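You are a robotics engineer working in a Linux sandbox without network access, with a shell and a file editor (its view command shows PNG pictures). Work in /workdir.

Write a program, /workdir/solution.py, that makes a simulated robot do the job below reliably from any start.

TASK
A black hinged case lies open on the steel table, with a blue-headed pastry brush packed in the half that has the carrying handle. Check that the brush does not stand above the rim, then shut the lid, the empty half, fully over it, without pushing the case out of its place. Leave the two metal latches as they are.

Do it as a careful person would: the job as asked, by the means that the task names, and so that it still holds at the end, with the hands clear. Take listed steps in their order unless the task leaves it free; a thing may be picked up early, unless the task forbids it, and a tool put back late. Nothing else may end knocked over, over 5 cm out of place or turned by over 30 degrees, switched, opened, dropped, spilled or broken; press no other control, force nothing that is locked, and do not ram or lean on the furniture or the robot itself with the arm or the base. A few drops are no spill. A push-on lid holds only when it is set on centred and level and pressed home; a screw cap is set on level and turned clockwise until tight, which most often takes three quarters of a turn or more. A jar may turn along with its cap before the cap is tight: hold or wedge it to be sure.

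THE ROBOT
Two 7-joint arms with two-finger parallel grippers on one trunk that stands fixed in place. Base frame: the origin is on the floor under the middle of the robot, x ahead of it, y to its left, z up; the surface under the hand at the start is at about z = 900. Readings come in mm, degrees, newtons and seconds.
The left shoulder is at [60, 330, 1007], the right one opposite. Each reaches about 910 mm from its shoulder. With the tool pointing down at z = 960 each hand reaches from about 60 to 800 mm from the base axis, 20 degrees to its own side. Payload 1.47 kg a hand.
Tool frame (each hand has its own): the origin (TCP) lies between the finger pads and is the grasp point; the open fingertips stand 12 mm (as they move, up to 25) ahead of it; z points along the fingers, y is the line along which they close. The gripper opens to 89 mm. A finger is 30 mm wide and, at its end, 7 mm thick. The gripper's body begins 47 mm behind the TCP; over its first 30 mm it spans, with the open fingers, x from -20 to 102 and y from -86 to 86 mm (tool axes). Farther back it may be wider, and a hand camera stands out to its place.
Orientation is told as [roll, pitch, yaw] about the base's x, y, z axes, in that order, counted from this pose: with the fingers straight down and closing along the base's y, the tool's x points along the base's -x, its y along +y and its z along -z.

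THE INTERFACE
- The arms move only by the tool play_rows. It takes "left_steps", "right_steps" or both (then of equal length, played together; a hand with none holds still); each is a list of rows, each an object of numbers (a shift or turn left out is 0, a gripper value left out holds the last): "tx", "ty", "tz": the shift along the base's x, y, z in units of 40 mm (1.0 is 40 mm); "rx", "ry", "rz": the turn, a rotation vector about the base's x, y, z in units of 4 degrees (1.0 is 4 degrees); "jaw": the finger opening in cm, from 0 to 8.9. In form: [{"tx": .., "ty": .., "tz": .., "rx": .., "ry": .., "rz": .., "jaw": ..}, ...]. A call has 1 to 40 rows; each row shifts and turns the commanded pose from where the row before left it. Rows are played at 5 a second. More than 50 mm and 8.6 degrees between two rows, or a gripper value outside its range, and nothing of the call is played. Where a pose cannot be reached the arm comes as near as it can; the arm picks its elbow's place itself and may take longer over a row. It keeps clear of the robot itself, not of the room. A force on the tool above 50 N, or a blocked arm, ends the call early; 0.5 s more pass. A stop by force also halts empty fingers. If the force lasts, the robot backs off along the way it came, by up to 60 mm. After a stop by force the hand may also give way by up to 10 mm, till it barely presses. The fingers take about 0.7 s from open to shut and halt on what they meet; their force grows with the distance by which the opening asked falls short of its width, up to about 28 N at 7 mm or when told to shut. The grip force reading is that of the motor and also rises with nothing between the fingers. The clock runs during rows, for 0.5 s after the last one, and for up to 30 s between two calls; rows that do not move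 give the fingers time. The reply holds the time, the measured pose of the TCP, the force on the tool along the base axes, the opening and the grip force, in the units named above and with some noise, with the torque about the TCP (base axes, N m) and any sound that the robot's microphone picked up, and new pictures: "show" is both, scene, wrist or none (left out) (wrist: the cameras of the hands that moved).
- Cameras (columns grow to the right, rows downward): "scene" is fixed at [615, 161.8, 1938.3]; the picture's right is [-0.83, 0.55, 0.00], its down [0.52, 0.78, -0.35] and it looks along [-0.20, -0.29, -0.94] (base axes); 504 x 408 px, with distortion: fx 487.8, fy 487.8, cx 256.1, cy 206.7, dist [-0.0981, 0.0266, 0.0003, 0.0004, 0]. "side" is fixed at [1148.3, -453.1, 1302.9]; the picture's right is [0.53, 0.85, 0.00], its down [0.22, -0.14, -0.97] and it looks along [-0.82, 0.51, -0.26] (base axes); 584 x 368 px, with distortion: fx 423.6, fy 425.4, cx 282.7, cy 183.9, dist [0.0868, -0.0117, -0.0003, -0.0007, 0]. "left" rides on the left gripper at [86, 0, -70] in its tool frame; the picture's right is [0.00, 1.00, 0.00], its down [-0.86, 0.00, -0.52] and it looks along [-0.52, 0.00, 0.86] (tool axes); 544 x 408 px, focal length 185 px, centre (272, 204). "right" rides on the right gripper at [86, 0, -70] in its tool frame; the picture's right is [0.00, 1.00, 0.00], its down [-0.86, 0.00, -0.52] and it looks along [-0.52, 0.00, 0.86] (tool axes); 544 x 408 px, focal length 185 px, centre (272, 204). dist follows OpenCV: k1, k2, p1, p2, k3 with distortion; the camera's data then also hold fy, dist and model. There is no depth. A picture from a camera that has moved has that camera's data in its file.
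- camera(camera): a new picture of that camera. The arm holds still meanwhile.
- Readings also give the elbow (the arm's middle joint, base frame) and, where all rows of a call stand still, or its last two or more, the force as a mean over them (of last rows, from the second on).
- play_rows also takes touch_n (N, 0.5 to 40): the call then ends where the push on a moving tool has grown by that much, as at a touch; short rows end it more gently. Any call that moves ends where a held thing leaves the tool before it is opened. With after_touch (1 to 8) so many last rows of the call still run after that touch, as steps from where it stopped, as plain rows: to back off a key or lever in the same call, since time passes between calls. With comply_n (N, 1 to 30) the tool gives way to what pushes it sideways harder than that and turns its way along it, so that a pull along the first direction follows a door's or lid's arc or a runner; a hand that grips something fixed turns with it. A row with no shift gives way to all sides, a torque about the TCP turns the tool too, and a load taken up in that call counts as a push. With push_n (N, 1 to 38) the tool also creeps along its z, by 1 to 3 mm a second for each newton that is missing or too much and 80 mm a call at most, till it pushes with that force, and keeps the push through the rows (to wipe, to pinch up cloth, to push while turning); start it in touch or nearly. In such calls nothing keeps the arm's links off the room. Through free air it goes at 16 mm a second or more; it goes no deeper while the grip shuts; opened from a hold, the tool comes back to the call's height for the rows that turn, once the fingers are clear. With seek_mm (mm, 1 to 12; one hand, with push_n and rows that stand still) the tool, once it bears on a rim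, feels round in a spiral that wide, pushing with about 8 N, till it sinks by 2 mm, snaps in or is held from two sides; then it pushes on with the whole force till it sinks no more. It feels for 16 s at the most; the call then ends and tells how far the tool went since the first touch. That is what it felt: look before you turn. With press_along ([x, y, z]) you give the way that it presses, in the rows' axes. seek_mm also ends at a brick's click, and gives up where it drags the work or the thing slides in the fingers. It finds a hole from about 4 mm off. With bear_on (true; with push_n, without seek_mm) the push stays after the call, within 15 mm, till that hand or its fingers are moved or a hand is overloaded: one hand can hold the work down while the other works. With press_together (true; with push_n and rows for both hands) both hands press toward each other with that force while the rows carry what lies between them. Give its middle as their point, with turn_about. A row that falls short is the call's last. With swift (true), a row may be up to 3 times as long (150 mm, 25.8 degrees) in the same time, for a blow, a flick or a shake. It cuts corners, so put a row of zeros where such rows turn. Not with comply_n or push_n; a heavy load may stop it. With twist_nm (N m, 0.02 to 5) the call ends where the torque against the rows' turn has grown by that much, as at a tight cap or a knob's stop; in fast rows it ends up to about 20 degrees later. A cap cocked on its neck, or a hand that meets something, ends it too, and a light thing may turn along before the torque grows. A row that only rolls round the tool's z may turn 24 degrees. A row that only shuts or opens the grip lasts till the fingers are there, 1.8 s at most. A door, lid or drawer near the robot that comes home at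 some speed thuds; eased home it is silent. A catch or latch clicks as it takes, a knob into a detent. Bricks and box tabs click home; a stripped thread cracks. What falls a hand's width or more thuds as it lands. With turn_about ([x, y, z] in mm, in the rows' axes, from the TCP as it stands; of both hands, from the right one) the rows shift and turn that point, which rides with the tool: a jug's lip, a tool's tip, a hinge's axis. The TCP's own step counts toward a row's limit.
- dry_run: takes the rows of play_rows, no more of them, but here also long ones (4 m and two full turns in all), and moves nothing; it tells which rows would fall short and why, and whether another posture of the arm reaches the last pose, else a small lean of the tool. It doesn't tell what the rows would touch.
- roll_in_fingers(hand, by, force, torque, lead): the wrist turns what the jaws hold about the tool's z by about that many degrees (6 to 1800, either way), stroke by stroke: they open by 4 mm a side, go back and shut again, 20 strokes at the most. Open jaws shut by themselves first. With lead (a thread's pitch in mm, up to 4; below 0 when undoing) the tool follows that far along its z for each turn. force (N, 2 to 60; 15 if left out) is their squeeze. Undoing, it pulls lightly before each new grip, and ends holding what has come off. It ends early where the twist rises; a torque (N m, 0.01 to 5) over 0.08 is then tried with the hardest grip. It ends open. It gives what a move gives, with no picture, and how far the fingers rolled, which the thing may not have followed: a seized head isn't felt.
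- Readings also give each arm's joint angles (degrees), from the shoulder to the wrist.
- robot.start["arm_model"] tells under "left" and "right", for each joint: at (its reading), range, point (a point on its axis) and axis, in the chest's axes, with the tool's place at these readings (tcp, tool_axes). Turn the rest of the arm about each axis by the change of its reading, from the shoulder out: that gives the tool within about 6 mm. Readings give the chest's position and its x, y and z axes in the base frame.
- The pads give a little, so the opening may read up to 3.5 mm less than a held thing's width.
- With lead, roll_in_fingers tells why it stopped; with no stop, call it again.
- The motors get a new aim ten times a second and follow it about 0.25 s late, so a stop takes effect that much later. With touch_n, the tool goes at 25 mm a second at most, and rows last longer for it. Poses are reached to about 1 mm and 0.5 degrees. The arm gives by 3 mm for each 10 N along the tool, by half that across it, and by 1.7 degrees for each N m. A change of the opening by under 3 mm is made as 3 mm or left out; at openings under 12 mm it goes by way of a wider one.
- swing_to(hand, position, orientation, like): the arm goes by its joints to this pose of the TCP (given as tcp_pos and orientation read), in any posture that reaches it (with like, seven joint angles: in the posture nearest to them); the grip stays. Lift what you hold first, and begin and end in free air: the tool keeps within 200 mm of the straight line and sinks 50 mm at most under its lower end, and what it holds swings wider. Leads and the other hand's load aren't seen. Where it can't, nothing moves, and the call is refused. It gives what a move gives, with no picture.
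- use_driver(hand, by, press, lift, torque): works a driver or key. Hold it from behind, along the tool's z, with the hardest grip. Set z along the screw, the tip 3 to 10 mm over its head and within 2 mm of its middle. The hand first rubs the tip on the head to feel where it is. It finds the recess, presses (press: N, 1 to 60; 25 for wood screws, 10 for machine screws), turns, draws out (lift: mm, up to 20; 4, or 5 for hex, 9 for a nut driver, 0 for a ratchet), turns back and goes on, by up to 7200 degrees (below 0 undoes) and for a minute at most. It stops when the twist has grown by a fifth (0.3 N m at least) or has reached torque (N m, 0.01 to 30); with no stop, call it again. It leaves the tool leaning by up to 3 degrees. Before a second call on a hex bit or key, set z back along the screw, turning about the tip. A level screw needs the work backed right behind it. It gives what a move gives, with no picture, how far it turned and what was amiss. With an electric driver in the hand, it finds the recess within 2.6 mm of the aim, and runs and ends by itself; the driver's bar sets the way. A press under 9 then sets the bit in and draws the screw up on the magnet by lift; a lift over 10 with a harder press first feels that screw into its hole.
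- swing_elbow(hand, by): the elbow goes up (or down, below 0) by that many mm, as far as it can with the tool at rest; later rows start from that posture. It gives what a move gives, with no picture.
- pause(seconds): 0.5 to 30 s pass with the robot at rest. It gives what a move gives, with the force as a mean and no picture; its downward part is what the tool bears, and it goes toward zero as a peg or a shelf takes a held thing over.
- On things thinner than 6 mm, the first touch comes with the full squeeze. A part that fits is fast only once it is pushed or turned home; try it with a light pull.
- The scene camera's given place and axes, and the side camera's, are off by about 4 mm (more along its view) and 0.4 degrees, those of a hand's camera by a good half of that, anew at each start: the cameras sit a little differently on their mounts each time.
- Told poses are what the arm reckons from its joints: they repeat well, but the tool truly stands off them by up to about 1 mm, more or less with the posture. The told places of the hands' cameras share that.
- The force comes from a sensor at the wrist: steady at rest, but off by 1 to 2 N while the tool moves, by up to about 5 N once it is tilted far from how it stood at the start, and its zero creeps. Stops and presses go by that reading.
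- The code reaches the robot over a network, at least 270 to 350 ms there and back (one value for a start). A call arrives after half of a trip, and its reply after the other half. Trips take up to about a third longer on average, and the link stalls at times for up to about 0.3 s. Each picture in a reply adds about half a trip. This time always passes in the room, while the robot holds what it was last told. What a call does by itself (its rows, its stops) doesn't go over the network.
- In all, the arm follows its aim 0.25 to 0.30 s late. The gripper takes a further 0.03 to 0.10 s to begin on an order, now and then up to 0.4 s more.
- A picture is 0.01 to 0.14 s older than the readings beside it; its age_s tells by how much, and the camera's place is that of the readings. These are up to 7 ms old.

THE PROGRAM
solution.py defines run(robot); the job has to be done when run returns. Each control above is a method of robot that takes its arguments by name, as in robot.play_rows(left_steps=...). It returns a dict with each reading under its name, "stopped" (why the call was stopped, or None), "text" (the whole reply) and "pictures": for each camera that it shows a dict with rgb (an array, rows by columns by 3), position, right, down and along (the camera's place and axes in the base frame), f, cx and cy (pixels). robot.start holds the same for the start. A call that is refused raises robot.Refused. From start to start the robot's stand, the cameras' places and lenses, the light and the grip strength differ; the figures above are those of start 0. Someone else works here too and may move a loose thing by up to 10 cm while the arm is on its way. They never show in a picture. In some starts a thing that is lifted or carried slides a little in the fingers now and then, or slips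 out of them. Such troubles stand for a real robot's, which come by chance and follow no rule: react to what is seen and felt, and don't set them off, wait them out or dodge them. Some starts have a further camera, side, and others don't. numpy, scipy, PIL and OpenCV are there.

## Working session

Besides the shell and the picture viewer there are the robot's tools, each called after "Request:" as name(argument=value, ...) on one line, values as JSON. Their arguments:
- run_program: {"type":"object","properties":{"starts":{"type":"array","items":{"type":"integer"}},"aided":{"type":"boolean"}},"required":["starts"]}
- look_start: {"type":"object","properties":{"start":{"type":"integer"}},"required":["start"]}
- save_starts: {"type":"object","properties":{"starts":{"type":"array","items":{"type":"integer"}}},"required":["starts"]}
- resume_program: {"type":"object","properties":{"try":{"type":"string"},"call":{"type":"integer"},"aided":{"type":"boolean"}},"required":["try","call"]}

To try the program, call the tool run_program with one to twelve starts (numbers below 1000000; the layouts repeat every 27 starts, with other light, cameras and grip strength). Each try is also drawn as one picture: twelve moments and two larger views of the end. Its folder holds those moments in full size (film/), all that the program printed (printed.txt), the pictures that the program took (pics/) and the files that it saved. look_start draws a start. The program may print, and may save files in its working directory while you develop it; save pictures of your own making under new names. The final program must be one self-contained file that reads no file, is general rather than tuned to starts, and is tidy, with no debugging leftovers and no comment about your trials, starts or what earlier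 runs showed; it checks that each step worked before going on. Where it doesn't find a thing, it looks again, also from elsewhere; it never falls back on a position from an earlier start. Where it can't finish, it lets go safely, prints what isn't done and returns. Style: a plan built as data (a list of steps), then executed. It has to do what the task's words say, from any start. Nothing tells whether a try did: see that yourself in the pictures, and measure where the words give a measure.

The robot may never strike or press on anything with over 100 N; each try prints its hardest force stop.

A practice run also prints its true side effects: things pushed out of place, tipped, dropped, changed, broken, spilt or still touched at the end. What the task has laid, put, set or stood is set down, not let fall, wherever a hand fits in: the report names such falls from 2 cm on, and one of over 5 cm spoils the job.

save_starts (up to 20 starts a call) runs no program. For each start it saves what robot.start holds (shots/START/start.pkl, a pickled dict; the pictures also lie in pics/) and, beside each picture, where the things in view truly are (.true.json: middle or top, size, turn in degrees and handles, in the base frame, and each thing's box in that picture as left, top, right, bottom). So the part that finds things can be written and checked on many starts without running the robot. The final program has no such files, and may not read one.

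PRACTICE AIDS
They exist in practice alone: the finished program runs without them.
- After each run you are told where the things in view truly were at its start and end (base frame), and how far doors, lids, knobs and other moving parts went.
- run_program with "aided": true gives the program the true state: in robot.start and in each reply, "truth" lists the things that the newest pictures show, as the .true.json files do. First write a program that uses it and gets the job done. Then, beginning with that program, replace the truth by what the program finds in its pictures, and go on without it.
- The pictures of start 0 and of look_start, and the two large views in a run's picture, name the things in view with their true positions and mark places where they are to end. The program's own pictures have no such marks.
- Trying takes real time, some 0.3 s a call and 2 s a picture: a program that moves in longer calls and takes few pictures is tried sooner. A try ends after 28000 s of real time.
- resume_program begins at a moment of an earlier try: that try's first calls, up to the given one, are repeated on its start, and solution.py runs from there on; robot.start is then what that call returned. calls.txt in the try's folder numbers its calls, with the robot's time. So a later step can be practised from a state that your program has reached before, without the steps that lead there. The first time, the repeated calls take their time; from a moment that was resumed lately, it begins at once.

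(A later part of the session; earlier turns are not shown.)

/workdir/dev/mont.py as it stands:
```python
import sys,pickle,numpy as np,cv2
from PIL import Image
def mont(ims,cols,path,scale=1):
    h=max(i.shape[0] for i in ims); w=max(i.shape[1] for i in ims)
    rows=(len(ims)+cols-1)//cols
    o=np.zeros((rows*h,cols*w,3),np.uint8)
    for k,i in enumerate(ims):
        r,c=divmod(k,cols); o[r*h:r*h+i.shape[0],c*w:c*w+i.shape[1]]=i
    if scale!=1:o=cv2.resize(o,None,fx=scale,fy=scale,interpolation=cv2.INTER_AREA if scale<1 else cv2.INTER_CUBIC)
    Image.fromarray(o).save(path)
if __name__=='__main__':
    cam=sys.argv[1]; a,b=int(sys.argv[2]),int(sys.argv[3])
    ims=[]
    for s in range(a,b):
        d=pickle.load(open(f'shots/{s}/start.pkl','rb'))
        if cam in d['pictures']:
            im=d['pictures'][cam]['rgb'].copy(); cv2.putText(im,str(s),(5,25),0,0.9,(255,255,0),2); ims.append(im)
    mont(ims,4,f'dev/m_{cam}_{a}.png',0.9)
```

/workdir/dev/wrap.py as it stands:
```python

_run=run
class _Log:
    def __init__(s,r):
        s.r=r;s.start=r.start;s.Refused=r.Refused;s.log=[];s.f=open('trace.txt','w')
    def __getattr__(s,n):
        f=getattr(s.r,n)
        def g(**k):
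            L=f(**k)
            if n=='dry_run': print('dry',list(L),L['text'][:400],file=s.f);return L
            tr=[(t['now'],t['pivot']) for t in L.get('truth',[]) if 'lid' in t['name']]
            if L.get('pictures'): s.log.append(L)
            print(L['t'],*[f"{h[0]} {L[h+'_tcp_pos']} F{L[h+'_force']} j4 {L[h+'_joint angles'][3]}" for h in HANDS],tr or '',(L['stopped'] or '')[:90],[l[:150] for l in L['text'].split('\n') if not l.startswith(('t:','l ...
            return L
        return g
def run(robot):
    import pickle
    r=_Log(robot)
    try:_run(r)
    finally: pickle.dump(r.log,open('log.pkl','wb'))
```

```bash
cd /workdir; wc -l dev/core.py dev/wrap.py; cat dev/core.py
```

```text
  691 dev/core.py
   20 dev/wrap.py
  711 total
"""Shut an open hinged case over the pastry brush that is packed in it.

The lid is held between the closed fingertips of both hands, by the outside of its two side
walls, so that it can be carried all the way home with no finger under its rim.

Case frame: origin in the middle of the hinge, x toward the carrying handle, y along the
hinge, z up.  The lid's frame is the same when the lid is shut.  Units: mm, degrees, newtons.
"""
from dataclasses import astuple, dataclass, replace
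from typing import Callable

import cv2
import numpy as np
from scipy.ndimage import map_coordinates
from scipy.optimize import least_squares
from scipy.spatial.transform import Rotation

# The table, the case and the brush.
TABLE_Z = 900.0
BACK, FRONT, HALF_WIDTH = -4.5, 209.0, 149.0
BASE_DEPTH, LID_DEPTH = 43.0, 43.0
CORNER, BEVEL = 14.0, 6.0
LID_OPEN, LID_RAISED, LID_BALANCED = 170.0, 118.0, 75.0
LOOKS_SHUT, FEELS_SHUT = 6.0, 1.0          # lid angles that pass for shut, by sight and by touch
BRUSH_LENGTH, BRUSH_THICKNESS = 206.0, 11.0

# The hands.
HANDS = {"left": 1.0, "right": -1.0}
FINGERS_DOWN = Rotation.from_matrix(np.diag([-1.0, 1.0, -1.0]))
FINGER_END = np.array([[x, y, 24.0] for x in (15.0, -15.0) for y in (5.0, -5.0)])  # corners, when shut
TIPS = {"left": FINGER_END[0], "right": FINGER_END[1]}  # the corner that bears on the lid's wall
GRIP_RADII = (175.0, 150.0, 125.0)         # distances from the hinge, best first
GRIP_DEPTH = 19.0                          # from the rim to the middle of the wall's flat part
SQUEEZE, SQUEEZE_LOST = 14.0, 3.5
GIVE = 0.3                                 # mm of arm travel for each newton
LOOKOUTS = ((400.0, 230.0, 1200.0), (540.0, 290.0, 1200.0), (330.0, 330.0, 1260.0))
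CLEAR_Z = 1200.0                           # fingertips at this height clear even an upright lid
GOOD_FIT = 0.6                             # share of the case's outline that the pictures must bear out
ATTEMPTS = 4


class Fault(Exception):
    """A step did not work; the job may be taken up again after a fresh look."""


# ---------------------------------------------------------------- the case and its shape

@dataclass(frozen=True)
class Case:
    x: float
    y: float
    z: float
    yaw: float
    lid: float

    @property
    def hinge(self):
        return np.array([self.x, self.y, self.z])

    def turn(self, on_lid=False):
        return Rotation.from_euler("yz", [-self.lid if on_lid else 0.0, self.yaw], degrees=True)

    def place(self, points, on_lid=False):
        """Base-frame places of points given in the case's frame, or in the lid's."""
        return self.turn(on_lid).apply(points) + self.hinge

    def moved_from(self, other):
        """How far the corners of the packed half lie from where they were."""
        return np.linalg.norm(self.place(RIM) - other.place(RIM), axis=1).max()


def ring(z, inset=0.0):
    """A level, round-cornered section of either half."""
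    x0, x1, y = BACK + CORNER, FRONT - CORNER, HALF_WIDTH - CORNER
    return np.array([[cx + (CORNER - inset) * np.cos(a), cy + (CORNER - inset) * np.sin(a), z]
                     for k, (cx, cy) in enumerate([(x1, y), (x0, y), (x0, -y), (x1, -y)])
                     for a in np.radians(90 * k + np.linspace(0, 90, 4))])


def shell(depth):
    return np.vstack([ring(0.0), ring(depth - np.sign(depth) * BEVEL), ring(depth, BEVEL)])


def fitting(length, ys, zs):
    return np.array([[x, y, z] for x in (FRONT, FRONT + length) for y in ys for z in zs], float)


RIM = ring(0.0)
# Convex parts as (corners, on the lid).  The fittings only hide stretches of the halves' outline.
HALVES = [(shell(-BASE_DEPTH), False), (shell(LID_DEPTH), True)]
FITTINGS = [(fitting(14, (-29, 29), (1, 9)), True),
            (fitting(12, (83, 117), (5, 19)), True), (fitting(12, (-117, -83), (5, 19)), True),
            (fitting(38, (-62, 62), (-21, -5)), False),
            (fitting(45, (84, 116), (-22, -8)), False), (fitting(45, (-116, -84), (-22, -8)), False)]


# ---------------------------------------------------------------- seeing

class View:
    """One picture with its camera, which truly stands about doubt (mm) off its given place plus bias."""

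    def __init__(self, name, picture, bias=None):
        self.name = name
        self.bias = np.zeros(3) if bias is None else bias
        self.doubt = 3.0 if name in HANDS else 9.0 if bias is None else 0.5
        self.rgb = picture["rgb"][..., :3].astype(np.float32)
        self.grey = cv2.GaussianBlur(self.rgb.mean(axis=2), (0, 0), 0.7)
        self.origin = np.array(picture["position"], float)
        self.axes = np.array([picture[k] for k in ("right", "down", "along")], float)
        self.focal = np.array([picture["f"], picture.get("fy", picture["f"])], float)
        self.centre = np.array([picture["cx"], picture["cy"]], float) - 0.5
        self.dist = np.array(picture.get("dist", np.zeros(5)), float)
        self.shift = self.bias

    def local(self, points):
        return (points - self.origin - self.shift) @ self.axes.T

    def project(self, points):
        local = self.local(points)
        x, y = np.moveaxis(local[..., :2] / np.maximum(local[..., 2:], 1.0), -1, 0)
        k1, k2, p1, p2, k3 = self.dist
        r2 = np.minimum(x * x + y * y, 1.5)
        gain = 1 + r2 * (k1 + r2 * (k2 + r2 * k3))
        bent = np.stack([x * gain + 2 * p1 * x * y + p2 * (r2 + 2 * x * x),
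                         y * gain + 2 * p2 * x * y + p1 * (r2 + 2 * y * y)], axis=-1)
        return bent * self.focal + self.centre

    def brightness(self, pixels):
        return map_coordinates(self.grey, [pixels[..., 1], pixels[..., 0]], order=1, cval=np.nan)

    def covered_by(self, points):
        """Mask of the pixels that the convex hull of these points covers."""
        mask = np.zeros(self.grey.shape, np.uint8)
        hull = cv2.convexHull(self.project(points).clip(-5000, 5000).round().astype(np.int32))
        return cv2.fillConvexPoly(mask, hull, 1) > 0


@dataclass
class Outline:
    """Points on the case's outline in one view, and the edges found near them."""
    points: np.ndarray
    on_lid: np.ndarray
    normals: np.ndarray         # outward, in the picture
    scale: np.ndarray           # mm for each pixel
    edges: np.ndarray
    found: np.ndarray
    trust: np.ndarray           # low for edges under the rim, where shadows and reflections lie

    def places(self, case):
        return np.where(self.on_lid[:, None], case.place(self.points, True), case.place(self.points))

    def misses(self, case, view):
        return ((view.project(self.places(case)) - self.edges) * self.normals).sum(axis=1) * self.scale


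def trace_outline(case, view, reach):
    """Where the dark case meets its brighter ground, within reach (mm) of the expected outline."""
    parts = HALVES + FITTINGS
    corners = [view.project(case.place(*part)).astype(np.float32) for part in parts]
    hulls = [cv2.convexHull(c, returnPoints=False)[:, 0] for c in corners]
    height, width = view.grey.shape
    samples = []
    for k, (shape, on_lid) in enumerate(HALVES):
        others = [c[hull] for m, (c, hull) in enumerate(zip(corners, hulls)) if m != k]
        for a, b in zip(shape[hulls[k]], shape[np.roll(hulls[k], -1)]):
            count = int(np.linalg.norm(b - a) // 9)
            if count == 0:
                continue
            points = a + np.outer((np.arange(count) + 0.5) / count, b - a)
            places = case.place(points, on_lid)
            pixels = view.project(places)
            along = view.project(case.place(points + 0.01 * (b - a), on_lid)) - pixels
            normals = along[:, ::-1] * [1, -1] / (np.linalg.norm(along, axis=1, keepdims=True) + 1e-9)
            for point, place, pixel, normal in zip(points, places, pixels, normals):
                depth = view.local(place)[2]
                if (depth > 60 and 4 < pixel[0] < width - 5 and 4 < pixel[1] < height - 5
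                        and all(cv2.pointPolygonTest(o, tuple(pixel + normal), True) < -1.5 for o in others)):
                    samples.append((point, on_lid, normal, depth / view.focal[0], pixel, place[2]))
    if not samples:
        return None
    points, on_lid, normals, scale, pixels, heights = map(np.array, zip(*samples))

    span = np.maximum(reach / scale, 2.0)
    offsets = np.arange(-np.ceil(span.max()) - 2, np.ceil(span.max()) + 2.1, 0.5)
    across = pixels[:, None] + offsets[None, :, None] * normals[:, None]
    tangents = normals[:, None, ::-1] * [1, -1]
    profile = np.mean([view.brightness(across + s * tangents) for s in (-1.5, 0.0, 1.5)], axis=0)
    rise = np.nan_to_num(profile[:, 4:] - profile[:, :-4])
    contrast = np.nan_to_num(rise / (profile[:, 4:] + profile[:, :-4] + 10))[:, 1:-1]
    before, here, after, offsets = rise[:, :-2], rise[:, 1:-1], rise[:, 2:], offsets[3:-3]
    contrast[(here < before) | (here <= after) | (np.abs(offsets) > span[:, None])] = 0
    best = np.arange(len(points)), contrast.argmax(axis=1)
    bend = np.minimum(before[best] - 2 * here[best] + after[best], -1e-6)
    offset = offsets[best[1]] + 0.25 * ((before[best] - after[best]) / bend).clip(-1, 1)
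    return Outline(points, on_lid, normals, scale, pixels + offset[:, None] * normals,
                   contrast[best] > 0.04, np.where(heights < case.z - 1, 0.15, 1.0))


def refine_case(case, views, reaches):
    """Fit the case's place and lid angle to the views.  Gives it with the share of outline met."""
    doubts = np.repeat([view.doubt for view in views], 3)

    def unpack(values):
        for view, shift in zip(views, values[5:].reshape(-1, 3)):
            view.shift = view.bias + shift
        return Case(*values[:5])

    def residuals(values, outlines, spread):
        trial = unpack(values)
        misses = np.concatenate([o.misses(trial, v)[o.found] / (spread * max(1.0, o.scale.mean() / 1.5))
                                 for v, o in outlines])
        trust = np.concatenate([o.trust[o.found] for _, o in outlines]) if spread < 2 else 1.0
        robust = 0.5 * trust * np.sign(misses) * np.sqrt(np.log1p(misses ** 2))
        return np.concatenate([robust, values[5:] / doubts,
                               [np.arcsinh((trial.z - TABLE_Z - BASE_DEPTH) / 0.7), (trial.lid - case.lid) / 30]])

    values = np.concatenate([astuple(case), np.zeros(len(doubts))])
    for reach in reaches:
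        outlines = [(v, o) for v in views if (o := trace_outline(unpack(values), v, reach)) is not None]
        if sum(o.found.sum() for _, o in outlines) < 30:
            return case, 0.0
        values = least_squares(residuals, values, args=(outlines, max(1.0, reach / 4)), max_nfev=12).x
    case = unpack(values)
    met = np.concatenate([o.found & (np.abs(o.misses(case, v)) < 1.5 + o.scale) for v, o in outlines])
    on_lid = np.concatenate([o.on_lid for _, o in outlines])
    return case, min(met.mean(), met[on_lid].mean() if on_lid.any() else 0.0)


def fit_case(case, views):
    """The same, searching close by first and farther afield only if that fits badly."""
    near = refine_case(case, views, (8, 5, 4))
    if near[1] > 0.8:
        return near
    shifts = [view.shift for view in views]
    far = refine_case(case, views, (24, 14, 8, 5, 4))
    if far[1] > near[1]:
        return far
    for view, shift in zip(views, shifts):
        view.shift = shift
    return near


def search_open_case(view, cell=5.0):
    """The dark oblong of the open case in a view, as (x, y, yaw) of its middle."""
    xs, ys = np.arange(100, 1100, cell), np.arange(-600, 600, cell)
    level = TABLE_Z + BASE_DEPTH + 10
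    grid = np.stack([*np.meshgrid(xs, ys), np.full((len(ys), len(xs)), level)], axis=-1)
    shade = cv2.GaussianBlur(np.log(view.brightness(view.project(grid)) + 8), (0, 0), 1.5)
    shade[view.local(grid)[..., 2] < 60] = np.nan
    dy, dx = np.nan_to_num(np.gradient(shade))
    strength = np.hypot(dx, dy) + 0.06
    outflow = np.gradient(dx / strength, axis=1) + np.gradient(dy / strength, axis=0)
    u, v = np.meshgrid(*[np.arange(-54, 55) * cell] * 2)
    best = (-np.inf,)
    for yaw in np.arange(-90, 90, 3):
        c, s = np.cos(np.radians(yaw)), np.sin(np.radians(yaw))
        oblong = (np.abs(c * u + s * v) < FRONT) & (np.abs(c * v - s * u) < HALF_WIDTH)
        scores = cv2.filter2D(outflow, -1, oblong.astype(float), borderType=cv2.BORDER_CONSTANT)
        row, column = np.unravel_index(scores.argmax(), scores.shape)
        best = max(best, (scores[row, column], xs[column], ys[row], yaw))
    return best[1:]


def brush_colours(case, view):
    """Masks of the blue and of the wood-coloured pixels, judged against the case's own tint."""
    rgb = cv2.GaussianBlur(view.rgb, (0, 0), 0.8) + 6
    inside = view.covered_by(case.place(RIM))
    if inside.sum() < 200:
        return np.zeros_like(inside), np.zeros_like(inside)
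    tint = np.log(rgb[..., 2] / rgb[..., 0])
    cast = np.median(tint[inside])
    light = rgb.max(axis=2) > 1.1 * np.median(rgb.max(axis=2)[inside])
    return light & (tint > max(cast + 0.25, 0.12)), light & (tint < min(cast - 0.25, -0.06))


def brush_pixels_in(case, views):
    return sum((np.logical_or(*brush_colours(case, v)) & v.covered_by(case.place(RIM))).sum() for v in views)


def find_open_case(views):
    """Search the views for the open case; its packed half is the one that shows the brush."""
    fits = []
    for view in views:
        x, y, yaw = search_open_case(view)
        ways = [Case(x, y, TABLE_Z + BASE_DEPTH, yaw + turn, LID_OPEN) for turn in (0.0, 180.0)]
        fits.append(fit_case(max(ways, key=lambda way: brush_pixels_in(way, views)), views))
    return max(fits, key=lambda fit: fit[1])


def brush_ends_in(case, view):
    """Pixels of the head's end and of the handle's end, or None if the brush is not in view."""
    blue, wood = brush_colours(case, view)
    near = view.covered_by(case.place(np.vstack([ring(0.0), ring(30.0)])))
    joined = cv2.dilate((blue | wood).astype(np.uint8), np.ones((5, 5), np.uint8))
    count, labels = cv2.connectedComponents(joined)
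    heads, handles = (np.bincount(labels[mask & near], minlength=count) for mask in (blue, wood))
    label = np.minimum(heads, handles).argmax()
    if min(heads[label], handles[label]) < 20:
        return None
    head, handle = (np.argwhere(mask & (labels == label))[:, ::-1].astype(float) for mask in (blue, wood))
    axis = head.mean(axis=0) - handle.mean(axis=0)
    axis /= np.linalg.norm(axis)
    return np.array([pixels.mean(axis=0) + axis * np.percentile((pixels - pixels.mean(axis=0)) @ axis, share)
                     for pixels, share in ((head, 99), (handle, 1))])


def locate_brush(case, views):
    """Both ends of the brush in the case's frame, from the views that agree on them, or None."""
    sightings = [(v, ends) for v in views if (ends := brush_ends_in(case, v)) is not None]
    choices = [sightings] + [sightings[:k] + sightings[k + 1:] for k in range(len(sightings))]
< truncated lines 315-372 >
...y[f"{hand}_tcp_pos"], float),
                       Rotation.from_euler("xyz", self.reply[f"{hand}_orientation"], degrees=True) * FINGERS_DOWN)
                for hand in HANDS}

    def tips(self):
        return {hand: position + turn.apply(TIPS[hand]) for hand, (position, turn) in self.measured().items()}

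    def forces(self):
        return {hand: np.array(self.reply[f"{hand}_force"], float) for hand in HANDS}

    def steps(self, path):
        return {f"{hand}_steps": to_rows(self.aim[hand], [poses[hand] for poses in path]) for hand in HANDS}

    def follow(self, path, look=False, **options):
        """Play a list of two-hand poses and come to rest.  True if the last one was reached."""
        path = path + [path[-1]] * 3
        for first in range(0, len(path), 40):
            part = path[first:first + 40]
            show = {"show": "both"} if look and first + 40 >= len(path) else {}
            self.reply = self.robot.play_rows(**self.steps(part), **show, **options)
            self.aim = part[-1]
            if self.reply["stopped"] or "out of reach" in self.reply["text"]:
                self.aim = self.measured()
                return False
        return True

    def move(self, goal, stride=30.0, **options):
        """Go straight to a two-hand pose."""
        shifts = {hand: goal[hand][0] - self.aim[hand][0] for hand in HANDS}
        turns = {hand: (goal[hand][1] * self.aim[hand][1].inv()).as_rotvec() for hand in HANDS}
        count = int(np.ceil(max(1.0, *(np.linalg.norm(shift) / stride for shift in shifts.values()),
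                                *(np.degrees(np.linalg.norm(turn)) / 7 for turn in turns.values()))))
        return self.follow([{hand: (position + shifts[hand] * k / count,
                                    Rotation.from_rotvec(turns[hand] * k / count) * turn)
                             for hand, (position, turn) in self.aim.items()}
                            for k in range(1, count + 1)], **options)

    def can_reach(self, path):
        return "short" not in self.robot.dry_run(**self.steps(path))["text"]

    def raised(self):
        """Both hands at the clear height, drawn back where they are far out."""
        return {hand: hand_pose(hand, [min(x, 560.0), y, max(z, CLEAR_Z)])
                for hand, (x, y, z) in self.tips().items()}


# ---------------------------------------------------------------- the job

class Job:
    """The steps of the job, and what they have found out so far."""

    def __init__(self, robot):
        self.arms = Arms(robot)
        self.case = None            # as last seen
        self.biases = {}            # of the fixed camera, once the hands' cameras have placed the case
        self.radius = GRIP_RADII[0]
        self.angle = None           # the lid angle at which the hands stand
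        self.gaps = None            # of each fingertip from its wall, as commanded; below 0 it presses
        self.unloaded = None        # the force readings with the hands free
        self.holding = False

    def at_lid(self, angle, gaps, above=0.0):
        """Both hands beside the lid's side walls, with the lid at this angle."""
        case = replace(self.case, lid=angle)
        gaps = gaps if isinstance(gaps, dict) else dict.fromkeys(HANDS, gaps)
        return {hand: hand_pose(hand, case.place([self.radius, side * (HALF_WIDTH + gaps[hand]), GRIP_DEPTH],
                                                 on_lid=True) + [0, 0, above], case.yaw)
                for hand, side in HANDS.items()}

    def over_case(self, x, y, z):
        """Both hands to either side of the case, at this place in its frame and at its mirror image."""
        return {hand: hand_pose(hand, self.case.place([x, side * y, z]), self.case.yaw)
                for hand, side in HANDS.items()}

    def loads(self):
        """The force on each hand, in the case's frame."""
        return {hand: self.case.turn().inv().apply(force - self.unloaded[hand])
                for hand, force in self.arms.forces().items()}

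    def presses(self):
        return {hand: HANDS[hand] * load[1] for hand, load in self.loads().items()}

    def go(self, goal, **options):
        if not self.arms.move(goal, **options):
            raise Fault(f"a move fell short: {self.arms.reply['stopped'] or 'out of reach'}")

    def views(self):
        return [View(name, picture, self.biases.get(name)) for name, picture in self.arms.reply["pictures"].items()]

    def look_from(self, goal, **options):
        """Move, and find the case again near where it was.  Gives it with the views."""
        self.go(goal, look=True, **options)
        views = self.views()
        case, met = fit_case(self.case, views)
        if met < GOOD_FIT:
            raise Fault("the case is no longer as it was")
        return case, views

    def track_from(self, goal, **options):
        """Move, look, and follow the case over the table.  Gives how far it has moved."""
        seen, _ = self.look_from(goal, **options)
        if abs(seen.lid - self.case.lid) > 8:
            raise Fault("the lid has been moved")
        before, self.case = self.case, replace(self.case, x=seen.x, y=seen.y, yaw=seen.yaw)
        return self.case.moved_from(before)

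    def find_case(self):
        self.biases = {}
        for x, y, z in LOOKOUTS:
            self.go({hand: hand_pose(hand, [x, side * y, z]) for hand, side in HANDS.items()}, look=True)
            views = self.views()
            fits = [find_open_case(views)]
            if self.case is not None:
                fits += [fit_case(replace(self.case, lid=lid), views) for lid in (0.0, self.case.lid)]
            case, met = max(fits, key=lambda fit: fit[1])
            if met >= GOOD_FIT and abs(case.yaw) < 45:
                self.case = case
                return
        raise Fault("no case was seen whose lid the hands can take by both sides")

    def check_brush(self):
        for place in ((30.0, 175.0, 210.0), (90.0, 165.0, 170.0), (10.0, 120.0, 250.0)):
            self.case, views = self.look_from(self.over_case(*place))
            if judge_brush(self.case, views):
                self.biases = {view.name: view.shift for view in views if view.name not in HANDS}
                return
        raise Fault("the brush was not seen well enough to tell its height")

    def choose_grip(self):
        for self.radius in GRIP_RADII:
            if self.arms.can_reach([self.at_lid(self.case.lid, 30.0, 70.0)]
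                                   + [self.at_lid(angle, 0.0) for angle in np.linspace(self.case.lid, -3.0, 24)]
                                   + [self.at_lid(0.0, 30.0)]):
                return
        raise Fault("the hands cannot reach along the lid's whole way")

    def reach_beside_lid(self):
        for _ in range(3):
            if self.track_from(self.at_lid(self.case.lid, 30.0, 70.0)) < 8:
                break
        else:
            raise Fault("the case does not lie still")
        if self.track_from(self.at_lid(self.case.lid, 25.0), stride=5.0, touch_n=6.0) > 12:
            raise Fault("the case was moved while the hands came down")
        self.angle = self.case.lid

    def take_hold(self):
        self.gaps = dict.fromkeys(HANDS, 5.0)
        self.go(self.at_lid(self.angle, 12.0), stride=8.0)
        self.unloaded = self.arms.forces()
        while True:
            self.go(self.at_lid(self.angle, self.gaps), stride=2.0)
            loose = [hand for hand, press in self.presses().items() if press < 2.0]
            if not loose:
                break
            for hand in loose:
                self.gaps[hand] -= 1.5
            if min(self.gaps.values()) < -9:
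                raise Fault("the fingertips did not meet the lid's walls")
        if sum(self.gaps.values()) > 6:
            raise Fault("the fingertips met something wider than the lid")
        for _ in range(6):
            self.gaps = self.corrected_gaps()
            self.go(self.at_lid(self.angle, self.gaps), stride=1.0)
            if min(self.presses().values()) > 0.75 * SQUEEZE:
                self.holding = True
                return
        raise Fault("the squeeze on the lid did not build up")

    def corrected_gaps(self):
        """Gaps that restore the squeeze, and ease any net sideways push on the case."""
        presses = self.presses()
        mean = np.mean(list(presses.values()))
        closing = np.clip(GIVE * (SQUEEZE - mean), -2.0, 2.0)
        return {hand: self.gaps[hand] - closing + 0.3 * GIVE * (presses[hand] - mean) for hand in HANDS}

    def carry(self, goal, pace=2.5):
        """Turn the held lid to an angle, checking and correcting the squeeze every so often."""
        stages = np.linspace(self.angle, goal, int(np.ceil(abs(goal - self.angle) / 22)) + 1)
        for start, end in zip(stages, stages[1:]):
            old, new = self.gaps, self.corrected_gaps()
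            shares = np.linspace(0, 1, int(np.ceil(abs(end - start) / pace)) + 1)[1:]
            reached = self.arms.follow([self.at_lid(start + share * (end - start),
                                                    {h: old[h] + share * (new[h] - old[h]) for h in HANDS})
                                        for share in shares])
            self.gaps = new
            self.angle = end if reached else self.angle_of_hands()
            if min(self.presses().values()) < SQUEEZE_LOST:
                self.holding = False
                raise Fault("the lid slipped from between the hands")
            if not reached:
                raise Fault("the lid's swing was stopped")

    def angle_of_hands(self):
        x, _, z = self.case.turn().inv().apply(np.mean(list(self.arms.tips().values()), axis=0) - self.case.hinge)
        return np.degrees(np.arctan2(z, x) - np.arctan2(GRIP_DEPTH, self.radius) + np.pi / 2) % 360 - 90

    def raise_lid(self):
        self.carry(LID_RAISED)
        self.go(self.arms.aim, look=True)
        views = self.views()
        seen, met = fit_case(replace(self.case, lid=self.angle), views)
        if met >= GOOD_FIT:
            if abs(seen.lid - self.angle) > 5:
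                raise Fault("the lid is sliding between the hands")
            judge_brush(seen, views)

    def lower_lid(self):
        self.carry(12.0)
        self.carry(4.0, pace=1.0)

    def ease_home(self):
        """Lower the lid in small steps until the hands feel that the rim bears it."""
        hanging = sum(load[2] for load in self.loads().values())
        while self.angle > -6:
            self.carry(self.angle - 0.7, pace=0.35)
            if sum(load[2] for load in self.loads().values()) - hanging > 6:
                return
        raise Fault("the lid was not felt to come home")

    def let_go(self):
        self.holding = False
        self.go(self.at_lid(self.angle, 3.0), stride=1.5)
        self.go(self.at_lid(self.angle, 28.0), stride=8.0)
        self.gaps = None

    def see_shut(self):
        before = self.case
        for place in ((110.0, 185.0, 130.0), (60.0, 185.0, 180.0)):
            self.go(self.over_case(*place), look=True)
            seen, met = fit_case(replace(before, lid=0.0), self.views())
            if met >= GOOD_FIT and abs(seen.lid) < LOOKS_SHUT:
                self.case = seen
                print(f"The lid is down, and the case lies {seen.moved_from(before):.0f} mm from where it was.")
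                return
        raise Fault("the lid is not seen to be down")

    def touch_lid(self, hand, x):
        """The height of the lid's top at this distance from the hinge, by a light touch."""
        def above(height):
            place = self.case.place([x, HANDS[hand] * 95.0, LID_DEPTH + height])
            return {**self.arms.aim, hand: hand_pose(hand, place, self.case.yaw)}

        self.go(above(55.0))
        heights = []
        while len(heights) < 2 or heights[-2] - heights[-1] > 1.5:      # a true touch repeats
            if self.arms.move(above(8.0), stride=2.5, touch_n=6.0) or len(heights) == 5:
                raise Fault("the lid's top was not felt where it should be")
            position, turn = self.arms.measured()[hand]
            heights.append(position[2] + turn.apply(FINGER_END)[:, 2].min())
        self.go(above(55.0))
        return heights[-1]

    def feel_shut(self):
        hand = "left" if self.case.y > 0 else "right"
        far, near = self.radius + 10.0, 20.0
        slope = np.degrees(np.arctan2(self.touch_lid(hand, far) - self.touch_lid(hand, near), far - near))
        if slope > FEELS_SHUT:
            raise Fault(f"the lid stays {slope:.1f} degrees ajar")
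        print(f"The lid's top is level to {abs(slope):.1f} degrees.")

    def withdraw(self):
        self.go(self.arms.raised())

    def retreat(self):
        """Set a held lid down the way that it would fall, let go and lift the hands clear."""
        if self.holding:
            try:
                self.carry(self.case.lid if self.angle > LID_BALANCED else min(self.angle, 0.0), pace=1.5)
            except Fault as fault:
                print(f"While setting the lid down: {fault}.")
            self.holding = False
        if self.gaps is not None:
            outward = self.case.turn().apply([0.0, 35.0, 0.0])
            self.arms.move({hand: (position + HANDS[hand] * outward, turn)
                            for hand, (position, turn) in self.arms.aim.items()}, stride=3.0)
            self.gaps = None
        self.arms.move(self.arms.raised())


@dataclass(frozen=True)
class Step:
    name: str
    act: Callable
    needed: Callable = lambda job: True


def lid_is_back(job):
    return job.case.lid > LID_RAISED


def lid_is_not_shut(job):
    return job.case.lid >= LOOKS_SHUT


PLAN = [
    Step("find the case", Job.find_case),
    Step("check that the brush is below the rim", Job.check_brush, lid_is_back),
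    Step("choose where to hold the lid", Job.choose_grip, lid_is_not_shut),
    Step("reach beside the lid", Job.reach_beside_lid, lid_is_not_shut),
    Step("take hold of the lid", Job.take_hold, lid_is_not_shut),
    Step("raise the lid and look at the brush again", Job.raise_lid, lid_is_back),
    Step("lower the lid", Job.lower_lid, lid_is_not_shut),
    Step("ease the lid home", Job.ease_home, lid_is_not_shut),
    Step("let go of the lid", Job.let_go, lid_is_not_shut),
    Step("see that the lid is down", Job.see_shut),
    Step("feel that the lid is fully shut", Job.feel_shut),
    Step("take the hands away", Job.withdraw),
]


def run(robot):
    job = Job(robot)
    for _ in range(ATTEMPTS):
        try:
            for step in PLAN:
                if step.needed(job):
                    step.act(job)
            print("Done: the lid is shut over the brush and the hands are clear.")
            return
        except (Fault, robot.Refused) as trouble:
            print(f"Could not {step.name}: {trouble}.")
            job.retreat()
    print("Not done: " + "; ".join(s.name for s in PLAN[PLAN.index(step):-1]) + ".")
```

```bash
cd /workdir; cat dev/wrap.py; ls runs; cat runs/009_start8/trace.txt | cut -c1-260 | head -120
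```

```text
_run=run
class _Log:
    def __init__(s,r):
        s.r=r;s.start=r.start;s.Refused=r.Refused;s.log=[];s.f=open('trace.txt','w')
    def __getattr__(s,n):
        f=getattr(s.r,n)
        def g(**k):
            L=f(**k)
            if n=='dry_run': print('dry',list(L),L['text'][:400],file=s.f);return L
            tr=[(t['now'],t['pivot']) for t in L.get('truth',[]) if 'lid' in t['name']]
            if L.get('pictures'): s.log.append(L)
            print(L['t'],*[f"{h[0]} {L[h+'_tcp_pos']} F{L[h+'_force']} j4 {L[h+'_joint angles'][3]}" for h in HANDS],tr or '',(L['stopped'] or '')[:90],[l[:150] for l in L['text'].split('\n') if not l.startswith(('t:','left_','right_','chest','stopped','left joints','right joints'))] or '',file=s.f,flush=True)
            return L
        return g
def run(robot):
    import pickle
    r=_Log(robot)
    try:_run(r)
    finally: pickle.dump(r.log,open('log.pkl','wb'))
003_start1
004_start1
005_start1
006_start1
007_start0
007_start2
007_start4
008_start17
008_start22
008_start25
008_start5
008_start7
008_start9
009_start10
009_start3
009_start8
4.5 l [401.5, 258.4, 1206.4] F[-0.1, 0.1, -0.2] j4 111.0 r [401.3, -258.5, 1206.6] F[-0.6, 0.3, -0.1] j4 110.5 [(170.0, [565.0, 30.0, 943.0])]  
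12.6 l [592.2, 235.5, 1158.5] F[0.0, -0.3, -0.1] j4 94.5 r [592.6, -171.0, 1158.8] F[-0.5, 0.3, -0.2] j4 96.6 [(170.0, [565.0, 30.0, 943.0])]  
dry ['stopped', 'text', 'every row is in reach', 'truth', 'pictures'] every row is in reach
17.4 l [387.2, 238.8, 1030.5] F[0.1, -0.1, 0.3] j4 141.0 r [387.0, -175.5, 1029.8] F[-0.7, -0.1, -0.2] j4 142.7 [(170.0, [565.0, 30.0, 943.0])]  
21.1 l [388.4, 248.7, 1030.5] F[-0.1, -0.2, 0.0] j4 140.2 r [388.9, -166.7, 1030.2] F[-0.5, 0.2, 0.0] j4 142.5 [(170.0, [565.0, 30.0, 943.0])]  
26.5 l [389.0, 244.4, 959.9] F[0.1, -0.2, -0.2] j4 147.4 r [388.7, -161.5, 960.0] F[-0.6, 0.1, 0.0] j4 149.1 [(170.0, [565.0, 30.0, 943.0])]  
30.0 l [387.3, 229.6, 960.2] F[-0.1, 0.0, -0.2] j4 148.7 r [389.6, -150.1, 959.9] F[-0.6, 0.2, 0.2] j4 148.9 [(170.0, [565.0, 30.0, 943.0])]  
32.3 l [386.9, 222.3, 960.1] F[-0.1, -0.3, -0.1] j4 149.1 r [389.1, -144.6, 960.2] F[-1.6, -2.5, 0.6] j4 148.9 [(170.0, [565.0, 32.0, 943.0])]  
33.9 l [386.6, 221.8, 960.0] F[-0.1, 0.0, -0.1] j4 149.2 r [389.1, -144.6, 960.2] F[-1.7, -2.5, 0.6] j4 148.9 [(170.0, [565.0, 32.0, 943.0])]  
35.5 l [387.0, 220.1, 960.0] F[0.1, -0.3, 0.0] j4 149.2 r [389.2, -144.6, 960.2] F[-1.5, -2.4, 0.6] j4 148.9 [(170.0, [565.0, 32.0, 943.0])]  
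37.2 l [387.5, 218.5, 960.1] F[0.0, -0.2, -0.1] j4 149.1 r [389.2, -144.6, 960.2] F[-1.4, -2.4, 0.5] j4 148.9 [(170.0, [565.0, 32.0, 943.0])]  
38.8 l [386.6, 216.4, 960.2] F[-0.2, -0.3, 0.2] j4 149.4 r [389.2, -144.6, 960.2] F[-1.5, -2.3, 0.6] j4 148.9 [(170.0, [565.0, 32.0, 943.0])]  
40.5 l [387.3, 215.1, 960.3] F[-0.3, 0.0, -0.1] j4 149.3 r [389.2, -144.6, 960.2] F[-1.5, -2.2, 0.4] j4 148.9 [(170.0, [565.0, 32.0, 943.0])]  
42.1 l [387.0, 214.0, 960.2] F[-0.2, -0.1, 0.0] j4 149.4 r [389.2, -144.6, 960.2] F[-1.5, -2.3, 0.4] j4 148.9 [(170.0, [565.0, 32.0, 943.0])]  
43.7 l [387.2, 212.4, 960.2] F[-0.2, 0.1, -0.4] j4 149.4 r [389.2, -144.6, 960.2] F[-1.5, -2.2, 0.6] j4 148.9 [(170.0, [565.0, 32.0, 943.0])]  
45.4 l [386.6, 211.1, 960.3] F[0.5, 1.6, -0.5] j4 149.6 r [389.2, -144.6, 960.2] F[-1.5, -2.2, 0.4] j4 148.9 [(170.0, [565.0, 32.0, 943.0])]  
47.0 l [386.7, 210.8, 960.3] F[-1.3, 3.9, 0.3] j4 149.5 r [389.2, -144.6, 960.2] F[-1.3, -2.3, 0.3] j4 148.9 [(170.0, [565.0, 32.0, 943.0])]  
49.1 l [386.7, 210.7, 960.4] F[-1.1, 8.4, -0.7] j4 149.6 r [389.4, -144.4, 960.3] F[-2.6, -8.1, 0.7] j4 148.6 [(170.0, [565.0, 32.0, 943.0])]  
50.9 l [387.3, 210.7, 960.3] F[-2.6, 11.7, -0.5] j4 149.5 r [389.8, -144.5, 960.3] F[-1.3, -10.4, 0.1] j4 148.6 [(170.0, [566.0, 32.0, 943.0])]  
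53.7 l [399.7, 210.7, 1012.4] F[-1.2, 14.1, 0.0] j4 143.2 r [401.6, -143.7, 1011.2] F[-1.2, -12.4, -2.0] j4 142.5 [(152.7, [567.0, 32.0, 942.0])]  
56.6 l [425.7, 210.8, 1058.7] F[-0.5, 12.1, 0.0] j4 134.6 r [427.4, -144.0, 1057.0] F[-2.8, -13.7, -2.0] j4 134.3 [(135.6, [567.0, 32.0, 942.0])]  
59.4 l [464.9, 211.4, 1095.7] F[-0.2, 10.3, 0.7] j4 125.1 r [466.6, -143.4, 1093.2] F[-1.6, -12.6, -2.5] j4 124.9 [(118.2, [568.0, 33.0, 942.0])]  
61.0 l [464.9, 211.4, 1095.7] F[-0.2, 10.5, 0.6] j4 125.1 r [466.6, -143.4, 1093.2] F[-1.5, -12.6, -2.5] j4 124.9 [(118.2, [568.0, 33.0, 942.0])]  
66.3 l [523.1, 211.2, 1121.8] F[0.5, 8.5, 0.4] j4 113.5 r [526.0, -143.8, 1119.2] F[-2.4, -10.9, -2.0] j4 112.8 [(97.3, [569.0, 34.0, 942.0])]  
69.6 l [587.3, 211.6, 1124.9] F[-0.2, 8.6, 1.9] j4 102.6 r [590.6, -143.1, 1122.4] F[-1.2, -10.8, -1.1] j4 102.6 [(76.3, [570.0, 34.0, 942.0])]  
72.8 l [648.7, 211.9, 1104.0] F[0.7, 8.6, 1.4] j4 94.1 r [652.0, -143.0, 1101.7] F[-0.4, -10.9, -0.5] j4 94.2 [(55.0, [570.0, 34.0, 942.0])]  
76.1 l [697.8, 212.4, 1062.2] F[1.8, 8.8, 1.3] j4 89.4 r [701.6, -142.3, 1059.9] F[0.4, -11.1, -0.6] j4 88.6 [(33.8, [570.0, 34.0, 942.0])]  
79.3 l [728.7, 212.9, 1003.8] F[1.2, 10.4, -0.1] j4 87.6 r [732.1, -141.8, 1001.8] F[-0.6, -11.0, -1.5] j4 86.6 [(11.9, [569.0, 35.0, 942.0])]  
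82.3 l [734.6, 213.0, 980.2] F[0.5, 11.3, 0.0] j4 87.8 r [738.0, -141.4, 977.8] F[-0.2, -12.0, -1.9] j4 86.9 [(3.8, [569.0, 35.0, 942.0])]  
84.4 l [735.2, 213.1, 978.1] F[-0.3, 11.4, 0.3] j4 87.7 r [738.3, -141.6, 976.0] F[0.7, -12.4, -2.2] j4 87.0 [(3.2, [569.0, 35.0, 942.0])]  
86.4 l [735.4, 213.3, 976.3] F[0.0, 12.4, 0.4] j4 87.9 r [738.8, -141.4, 974.1] F[1.0, -12.3, -1.8] j4 87.0 [(2.5, [569.0, 35.0, 942.0])]  
88.3 l [735.6, 213.2, 973.9] F[0.2, 12.0, -0.1] j4 87.9 r [739.0, -141.3, 971.9] F[-1.0, -13.4, -1.5] j4 86.9 [(1.8, [569.0, 35.0, 942.0])]  
90.1 l [735.8, 213.3, 971.9] F[0.8, 13.1, -0.1] j4 88.0 r [739.3, -141.3, 969.9] F[-0.5, -13.5, -1.6] j4 87.0 [(1.1, [569.0, 35.0, 942.0])]  
91.9 l [736.3, 213.2, 969.4] F[0.3, 13.1, 0.0] j4 88.0 r [739.6, -141.3, 967.2] F[-0.6, -13.1, -1.7] j4 87.0 [(0.3, [569.0, 35.0, 942.0])]  
93.8 l [736.3, 213.3, 968.7] F[-0.4, 13.2, 1.5] j4 88.1 r [739.7, -141.4, 966.4] F[-0.7, -13.3, -0.8] j4 87.0 [(-0.0, [569.0, 35.0, 942.0])]  
95.6 l [736.4, 213.4, 968.6] F[-1.1, 13.1, 3.9] j4 88.2 r [739.8, -141.4, 966.3] F[-3.6, -14.6, 2.2] j4 87.0 [(-0.0, [569.0, 35.0, 942.0])]  
100.7 l [735.5, 225.7, 964.3] F[-0.2, -0.1, -0.2] j4 87.3 r [737.8, -138.3, 965.4] F[0.6, -2.1, 0.6] j4 86.9 [(-0.0, [568.0, 38.0, 942.0])]  
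102.9 l [734.8, 249.8, 965.1] F[0.2, -0.4, 0.1] j4 86.7 r [737.8, -161.3, 964.4] F[-0.7, 0.2, 0.0] j4 87.1 [(-0.0, [568.0, 38.0, 942.0])]  
105.3 l [669.5, 257.6, 1078.2] F[-0.3, 0.0, 0.1] j4 90.8 r [673.7, -170.4, 1078.5] F[-0.5, 0.5, 0.4] j4 92.1 [(-0.0, [568.0, 38.0, 942.0])]  
109.6 l [750.6, 165.1, 1046.2] F[-0.2, -0.2, -0.1] j4 78.8 r [673.5, -170.4, 1078.7] F[-0.9, 0.7, 0.1] j4 92.1 [(-0.0, [568.0, 38.0, 942.0])]  
113.9 l [751.1, 165.5, 1012.1] F[0.9, -0.7, 1.3] j4 81.7 r [673.5, -170.3, 1078.7] F[-0.6, 0.6, 0.2] j4 92.1 [(-0.0, [568.0, 38.0, 942.0])] stopped in row 18 (left hand): the force on the tool changed by as much as was asked; the  
115.5 l [751.0, 165.4, 1012.1] F[-0.1, -0.2, 1.4] j4 81.7 r [673.5, -170.3, 1078.7] F[-0.5, 0.5, -0.2] j4 92.1 [(-0.0, [568.0, 38.0, 942.0])] stopped in row 4 (left hand): the force on the tool changed by as much as was asked; the c 
117.3 l [749.5, 163.0, 1046.6] F[-0.1, 0.0, -0.1] j4 79.0 r [673.5, -170.4, 1078.7] F[-0.5, 0.5, -0.2] j4 92.2 [(-0.0, [568.0, 38.0, 942.0])]  
120.0 l [585.2, 160.5, 1046.2] F[-0.2, -0.2, -0.1] j4 112.4 r [673.5, -170.3, 1078.6] F[-0.6, 0.2, 0.2] j4 92.2 [(-0.0, [568.0, 38.0, 942.0])]  
124.1 l [585.7, 161.5, 1012.9] F[-0.5, -0.3, 1.2] j4 115.0 r [673.5, -170.4, 1078.7] F[-0.5, 0.5, 0.0] j4 92.1 [(-0.0, [568.0, 38.0, 942.0])] stopped in row 17 (left hand): the force on the tool changed by as much as was asked; the  
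125.6 l [585.8, 161.6, 1012.9] F[-0.3, -0.1, 1.0] j4 115.1 r [673.5, -170.3, 1078.7] F[-0.7, 0.2, 0.2] j4 92.1 [(-0.0, [568.0, 38.0, 942.0])] stopped in row 3 (left hand): the force on the tool changed by as much as was asked; the c 
127.4 l [586.2, 160.6, 1047.3] F[-0.4, -0.2, 0.0] j4 112.3 r [673.5, -170.4, 1078.7] F[-0.8, 0.3, 0.1] j4 92.2 [(-0.0, [568.0, 38.0, 942.0])]  
130.0 l [559.6, 160.2, 1206.8] F[-0.3, -0.2, -0.3] j4 94.0 r [559.8, -170.5, 1206.5] F[-0.7, 0.2, 0.2] j4 93.9 [(-0.0, [568.0, 38.0, 942.0])]  
```

```bash
cd /workdir; sed -n 308,380p dev/core.py; cat runs/009_start8/printed.txt; cat dev/t4.py; cat dev/t1.py
```

```text
    """Both ends of the brush in the case's frame, from the views that agree on them, or None."""
    sightings = [(v, ends) for v in views if (ends := brush_ends_in(case, v)) is not None]
    choices = [sightings] + [sightings[:k] + sightings[k + 1:] for k in range(len(sightings))]
    for chosen in choices:
        if len(chosen) < 2:
            continue

        def misses(values):
            places = case.place(values.reshape(2, 3))
            return np.concatenate([(v.project(places) - ends).ravel() for v, ends in chosen])

        fit = least_squares(misses, np.array([FRONT / 2, 50, -20, FRONT / 2, -50, -20]))
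        ends = fit.x.reshape(2, 3)
        if np.abs(fit.fun).max() < 4 and abs(np.linalg.norm(ends[0] - ends[1]) - BRUSH_LENGTH) < 25:
            return ends
    return None


def judge_brush(case, views):
    """True if the brush is seen to lie in the packed half, False if it is not seen well."""
    ends = locate_brush(case, views)
    if ends is None:
        return False
    below = -ends[:, 2].max() - BRUSH_THICKNESS / 2
    if below < 0:
        raise Fault(f"the brush stands {-below:.0f} mm above the rim")
    if ends[:, 0].min() < BACK - 5 or ends[:, 0].max() > FRONT + 5 or np.abs(ends[:, 1]).max() > HALF_WIDTH + 5:
        raise Fault("the brush does not lie within the half with the handle")
    print(f"The top of the brush is {below:.0f} mm below the rim.")
    return True


# ---------------------------------------------------------------- moving

def hand_pose(hand, tip, yaw=0.0):
    """TCP pose with the fingertips at tip, slanted down and inward, leaning forward when far out."""
    side = HANDS[hand]
    lean = np.clip(0.08 * (tip[0] - 520.0), -15.0, 30.0)
    slant = Rotation.from_euler("zxz", [90 * side, -45 * side, 10 * side], degrees=True)
    turn = Rotation.from_euler("yz", [-lean, yaw], degrees=True) * slant * FINGERS_DOWN
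    return np.asarray(tip, float) - turn.apply(TIPS[hand]), turn


def to_rows(start, path):
    rows = []
    for (p0, r0), (p1, r1) in zip([start] + path, path):
        step = [*(p1 - p0) / 40, *(r1 * r0.inv()).as_rotvec(degrees=True) / 4]
        rows.append({**dict(zip(("tx", "ty", "tz", "rx", "ry", "rz"), map(float, step))), "jaw": 0.0})
    return rows


class Arms:
    """Both arms, moved together, with the fingers shut."""

    def __init__(self, robot):
        self.robot = robot
        self.reply = robot.start
        self.aim = self.measured()

    def measured(self):
        return {hand: (np.array(self.reply[f"{hand}_tcp_pos"], float),
                       Rotation.from_euler("xyz", self.reply[f"{hand}_orientation"], degrees=True) * FINGERS_DOWN)
                for hand in HANDS}

    def tips(self):
        return {hand: position + turn.apply(TIPS[hand]) for hand, (position, turn) in self.measured().items()}

    def forces(self):
        return {hand: np.array(self.reply[f"{hand}_force"], float) for hand in HANDS}

    def steps(self, path):
        return {f"{hand}_steps": to_rows(self.aim[hand], [poses[hand] for poses in path]) for hand in HANDS}

The top of the brush is 22 mm below the rim.
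The top of the brush is 20 mm below the rim.
The lid is down, and the case lies 7 mm from where it was.
The lid's top is level to 0.1 degrees.
Done: the lid is shut over the brush and the hands are clear.
import sys;sys.path.insert(0,'dev')
from t1 import *
ims=[];last=None;rows={}
for f,k,T,V in load(sys.argv[1]):
    if k==0: bias={};c,m=find_open_case(V)
    else:
        for v in V:
            if v.name in bias: v.bias=bias[v.name];v.doubt=.5
        c,m=fit_case(replace(last,lid=T.lid) if T.lid<169 else last,V)
    if k==1: bias={'scene':[v for v in V if v.name=='scene'][0].shift}
    if T.lid>169:last=c
    e=np.array(astuple(c))-astuple(T)
    if len(ims)<9 and (abs(e[:2]).max()>6.5 or T.lid<10 and abs(e[4])>1.5 or m<.6): print(f,k,e.round(1),m);ims+=[draw(c,v)[:380] for v in V]
    rows.setdefault(k if T.lid>169 else 'mid' if T.lid>10 else 'shut',[]).append([*e,m])
np.set_printoptions(suppress=True,linewidth=150)
for k,r in rows.items():
    r=np.array(r);print(k,len(r),'mean',r.mean(0).round(1),'sd',r.std(0).round(1),'max',abs(r).max(0)[:5].round(1),'minmet',r[:,5].min().round(2))
if ims: mont(ims,3,'dev/a.png')
import sys;sys.path.insert(0,'dev')
import core
from core import *
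import pickle,glob
from mont import mont
def load(pat):
    for f in sorted(glob.glob(pat+'/log.pkl')):
        for k,L in enumerate(pickle.load(open(f,'rb'))):
            t=[x for x in L['truth'] if 'lid' in x['name']]
            if not t: continue
            t=t[0]
            yaw=np.degrees(np.arctan2(t['axis'][0],-t['axis'][1]))
            yield f,k,Case(*t['pivot'][:2],943.,yaw,t['now']),[View(n,p) for n,p in L['pictures'].items()]
def draw(case,v,reach=4,sc=1.0):
    o=trace_outline(case,v,reach);im=cv2.resize((255*(v.rgb/255)**.7).astype(np.uint8),None,fx=sc,fy=sc,interpolation=cv2.INTER_CUBIC)
    if o is not None:
        for p,q,g in zip(v.project(o.places(case)),o.edges,o.found):
            cv2.circle(im,tuple(((p+.5)*sc-.5).round().astype(int).tolist()),1,(0,255,0) if g else (255,0,0),-1)
    return im
if __name__=='__main__':
    ims=[]
    for f,k,T,V in load('runs/007_start2'):
        if k in (1,3,4): ims+=[draw(T,v,4,1.4)[:420] for v in V if v.name!='scene']
    mont(ims,2,'dev/a.png')
```

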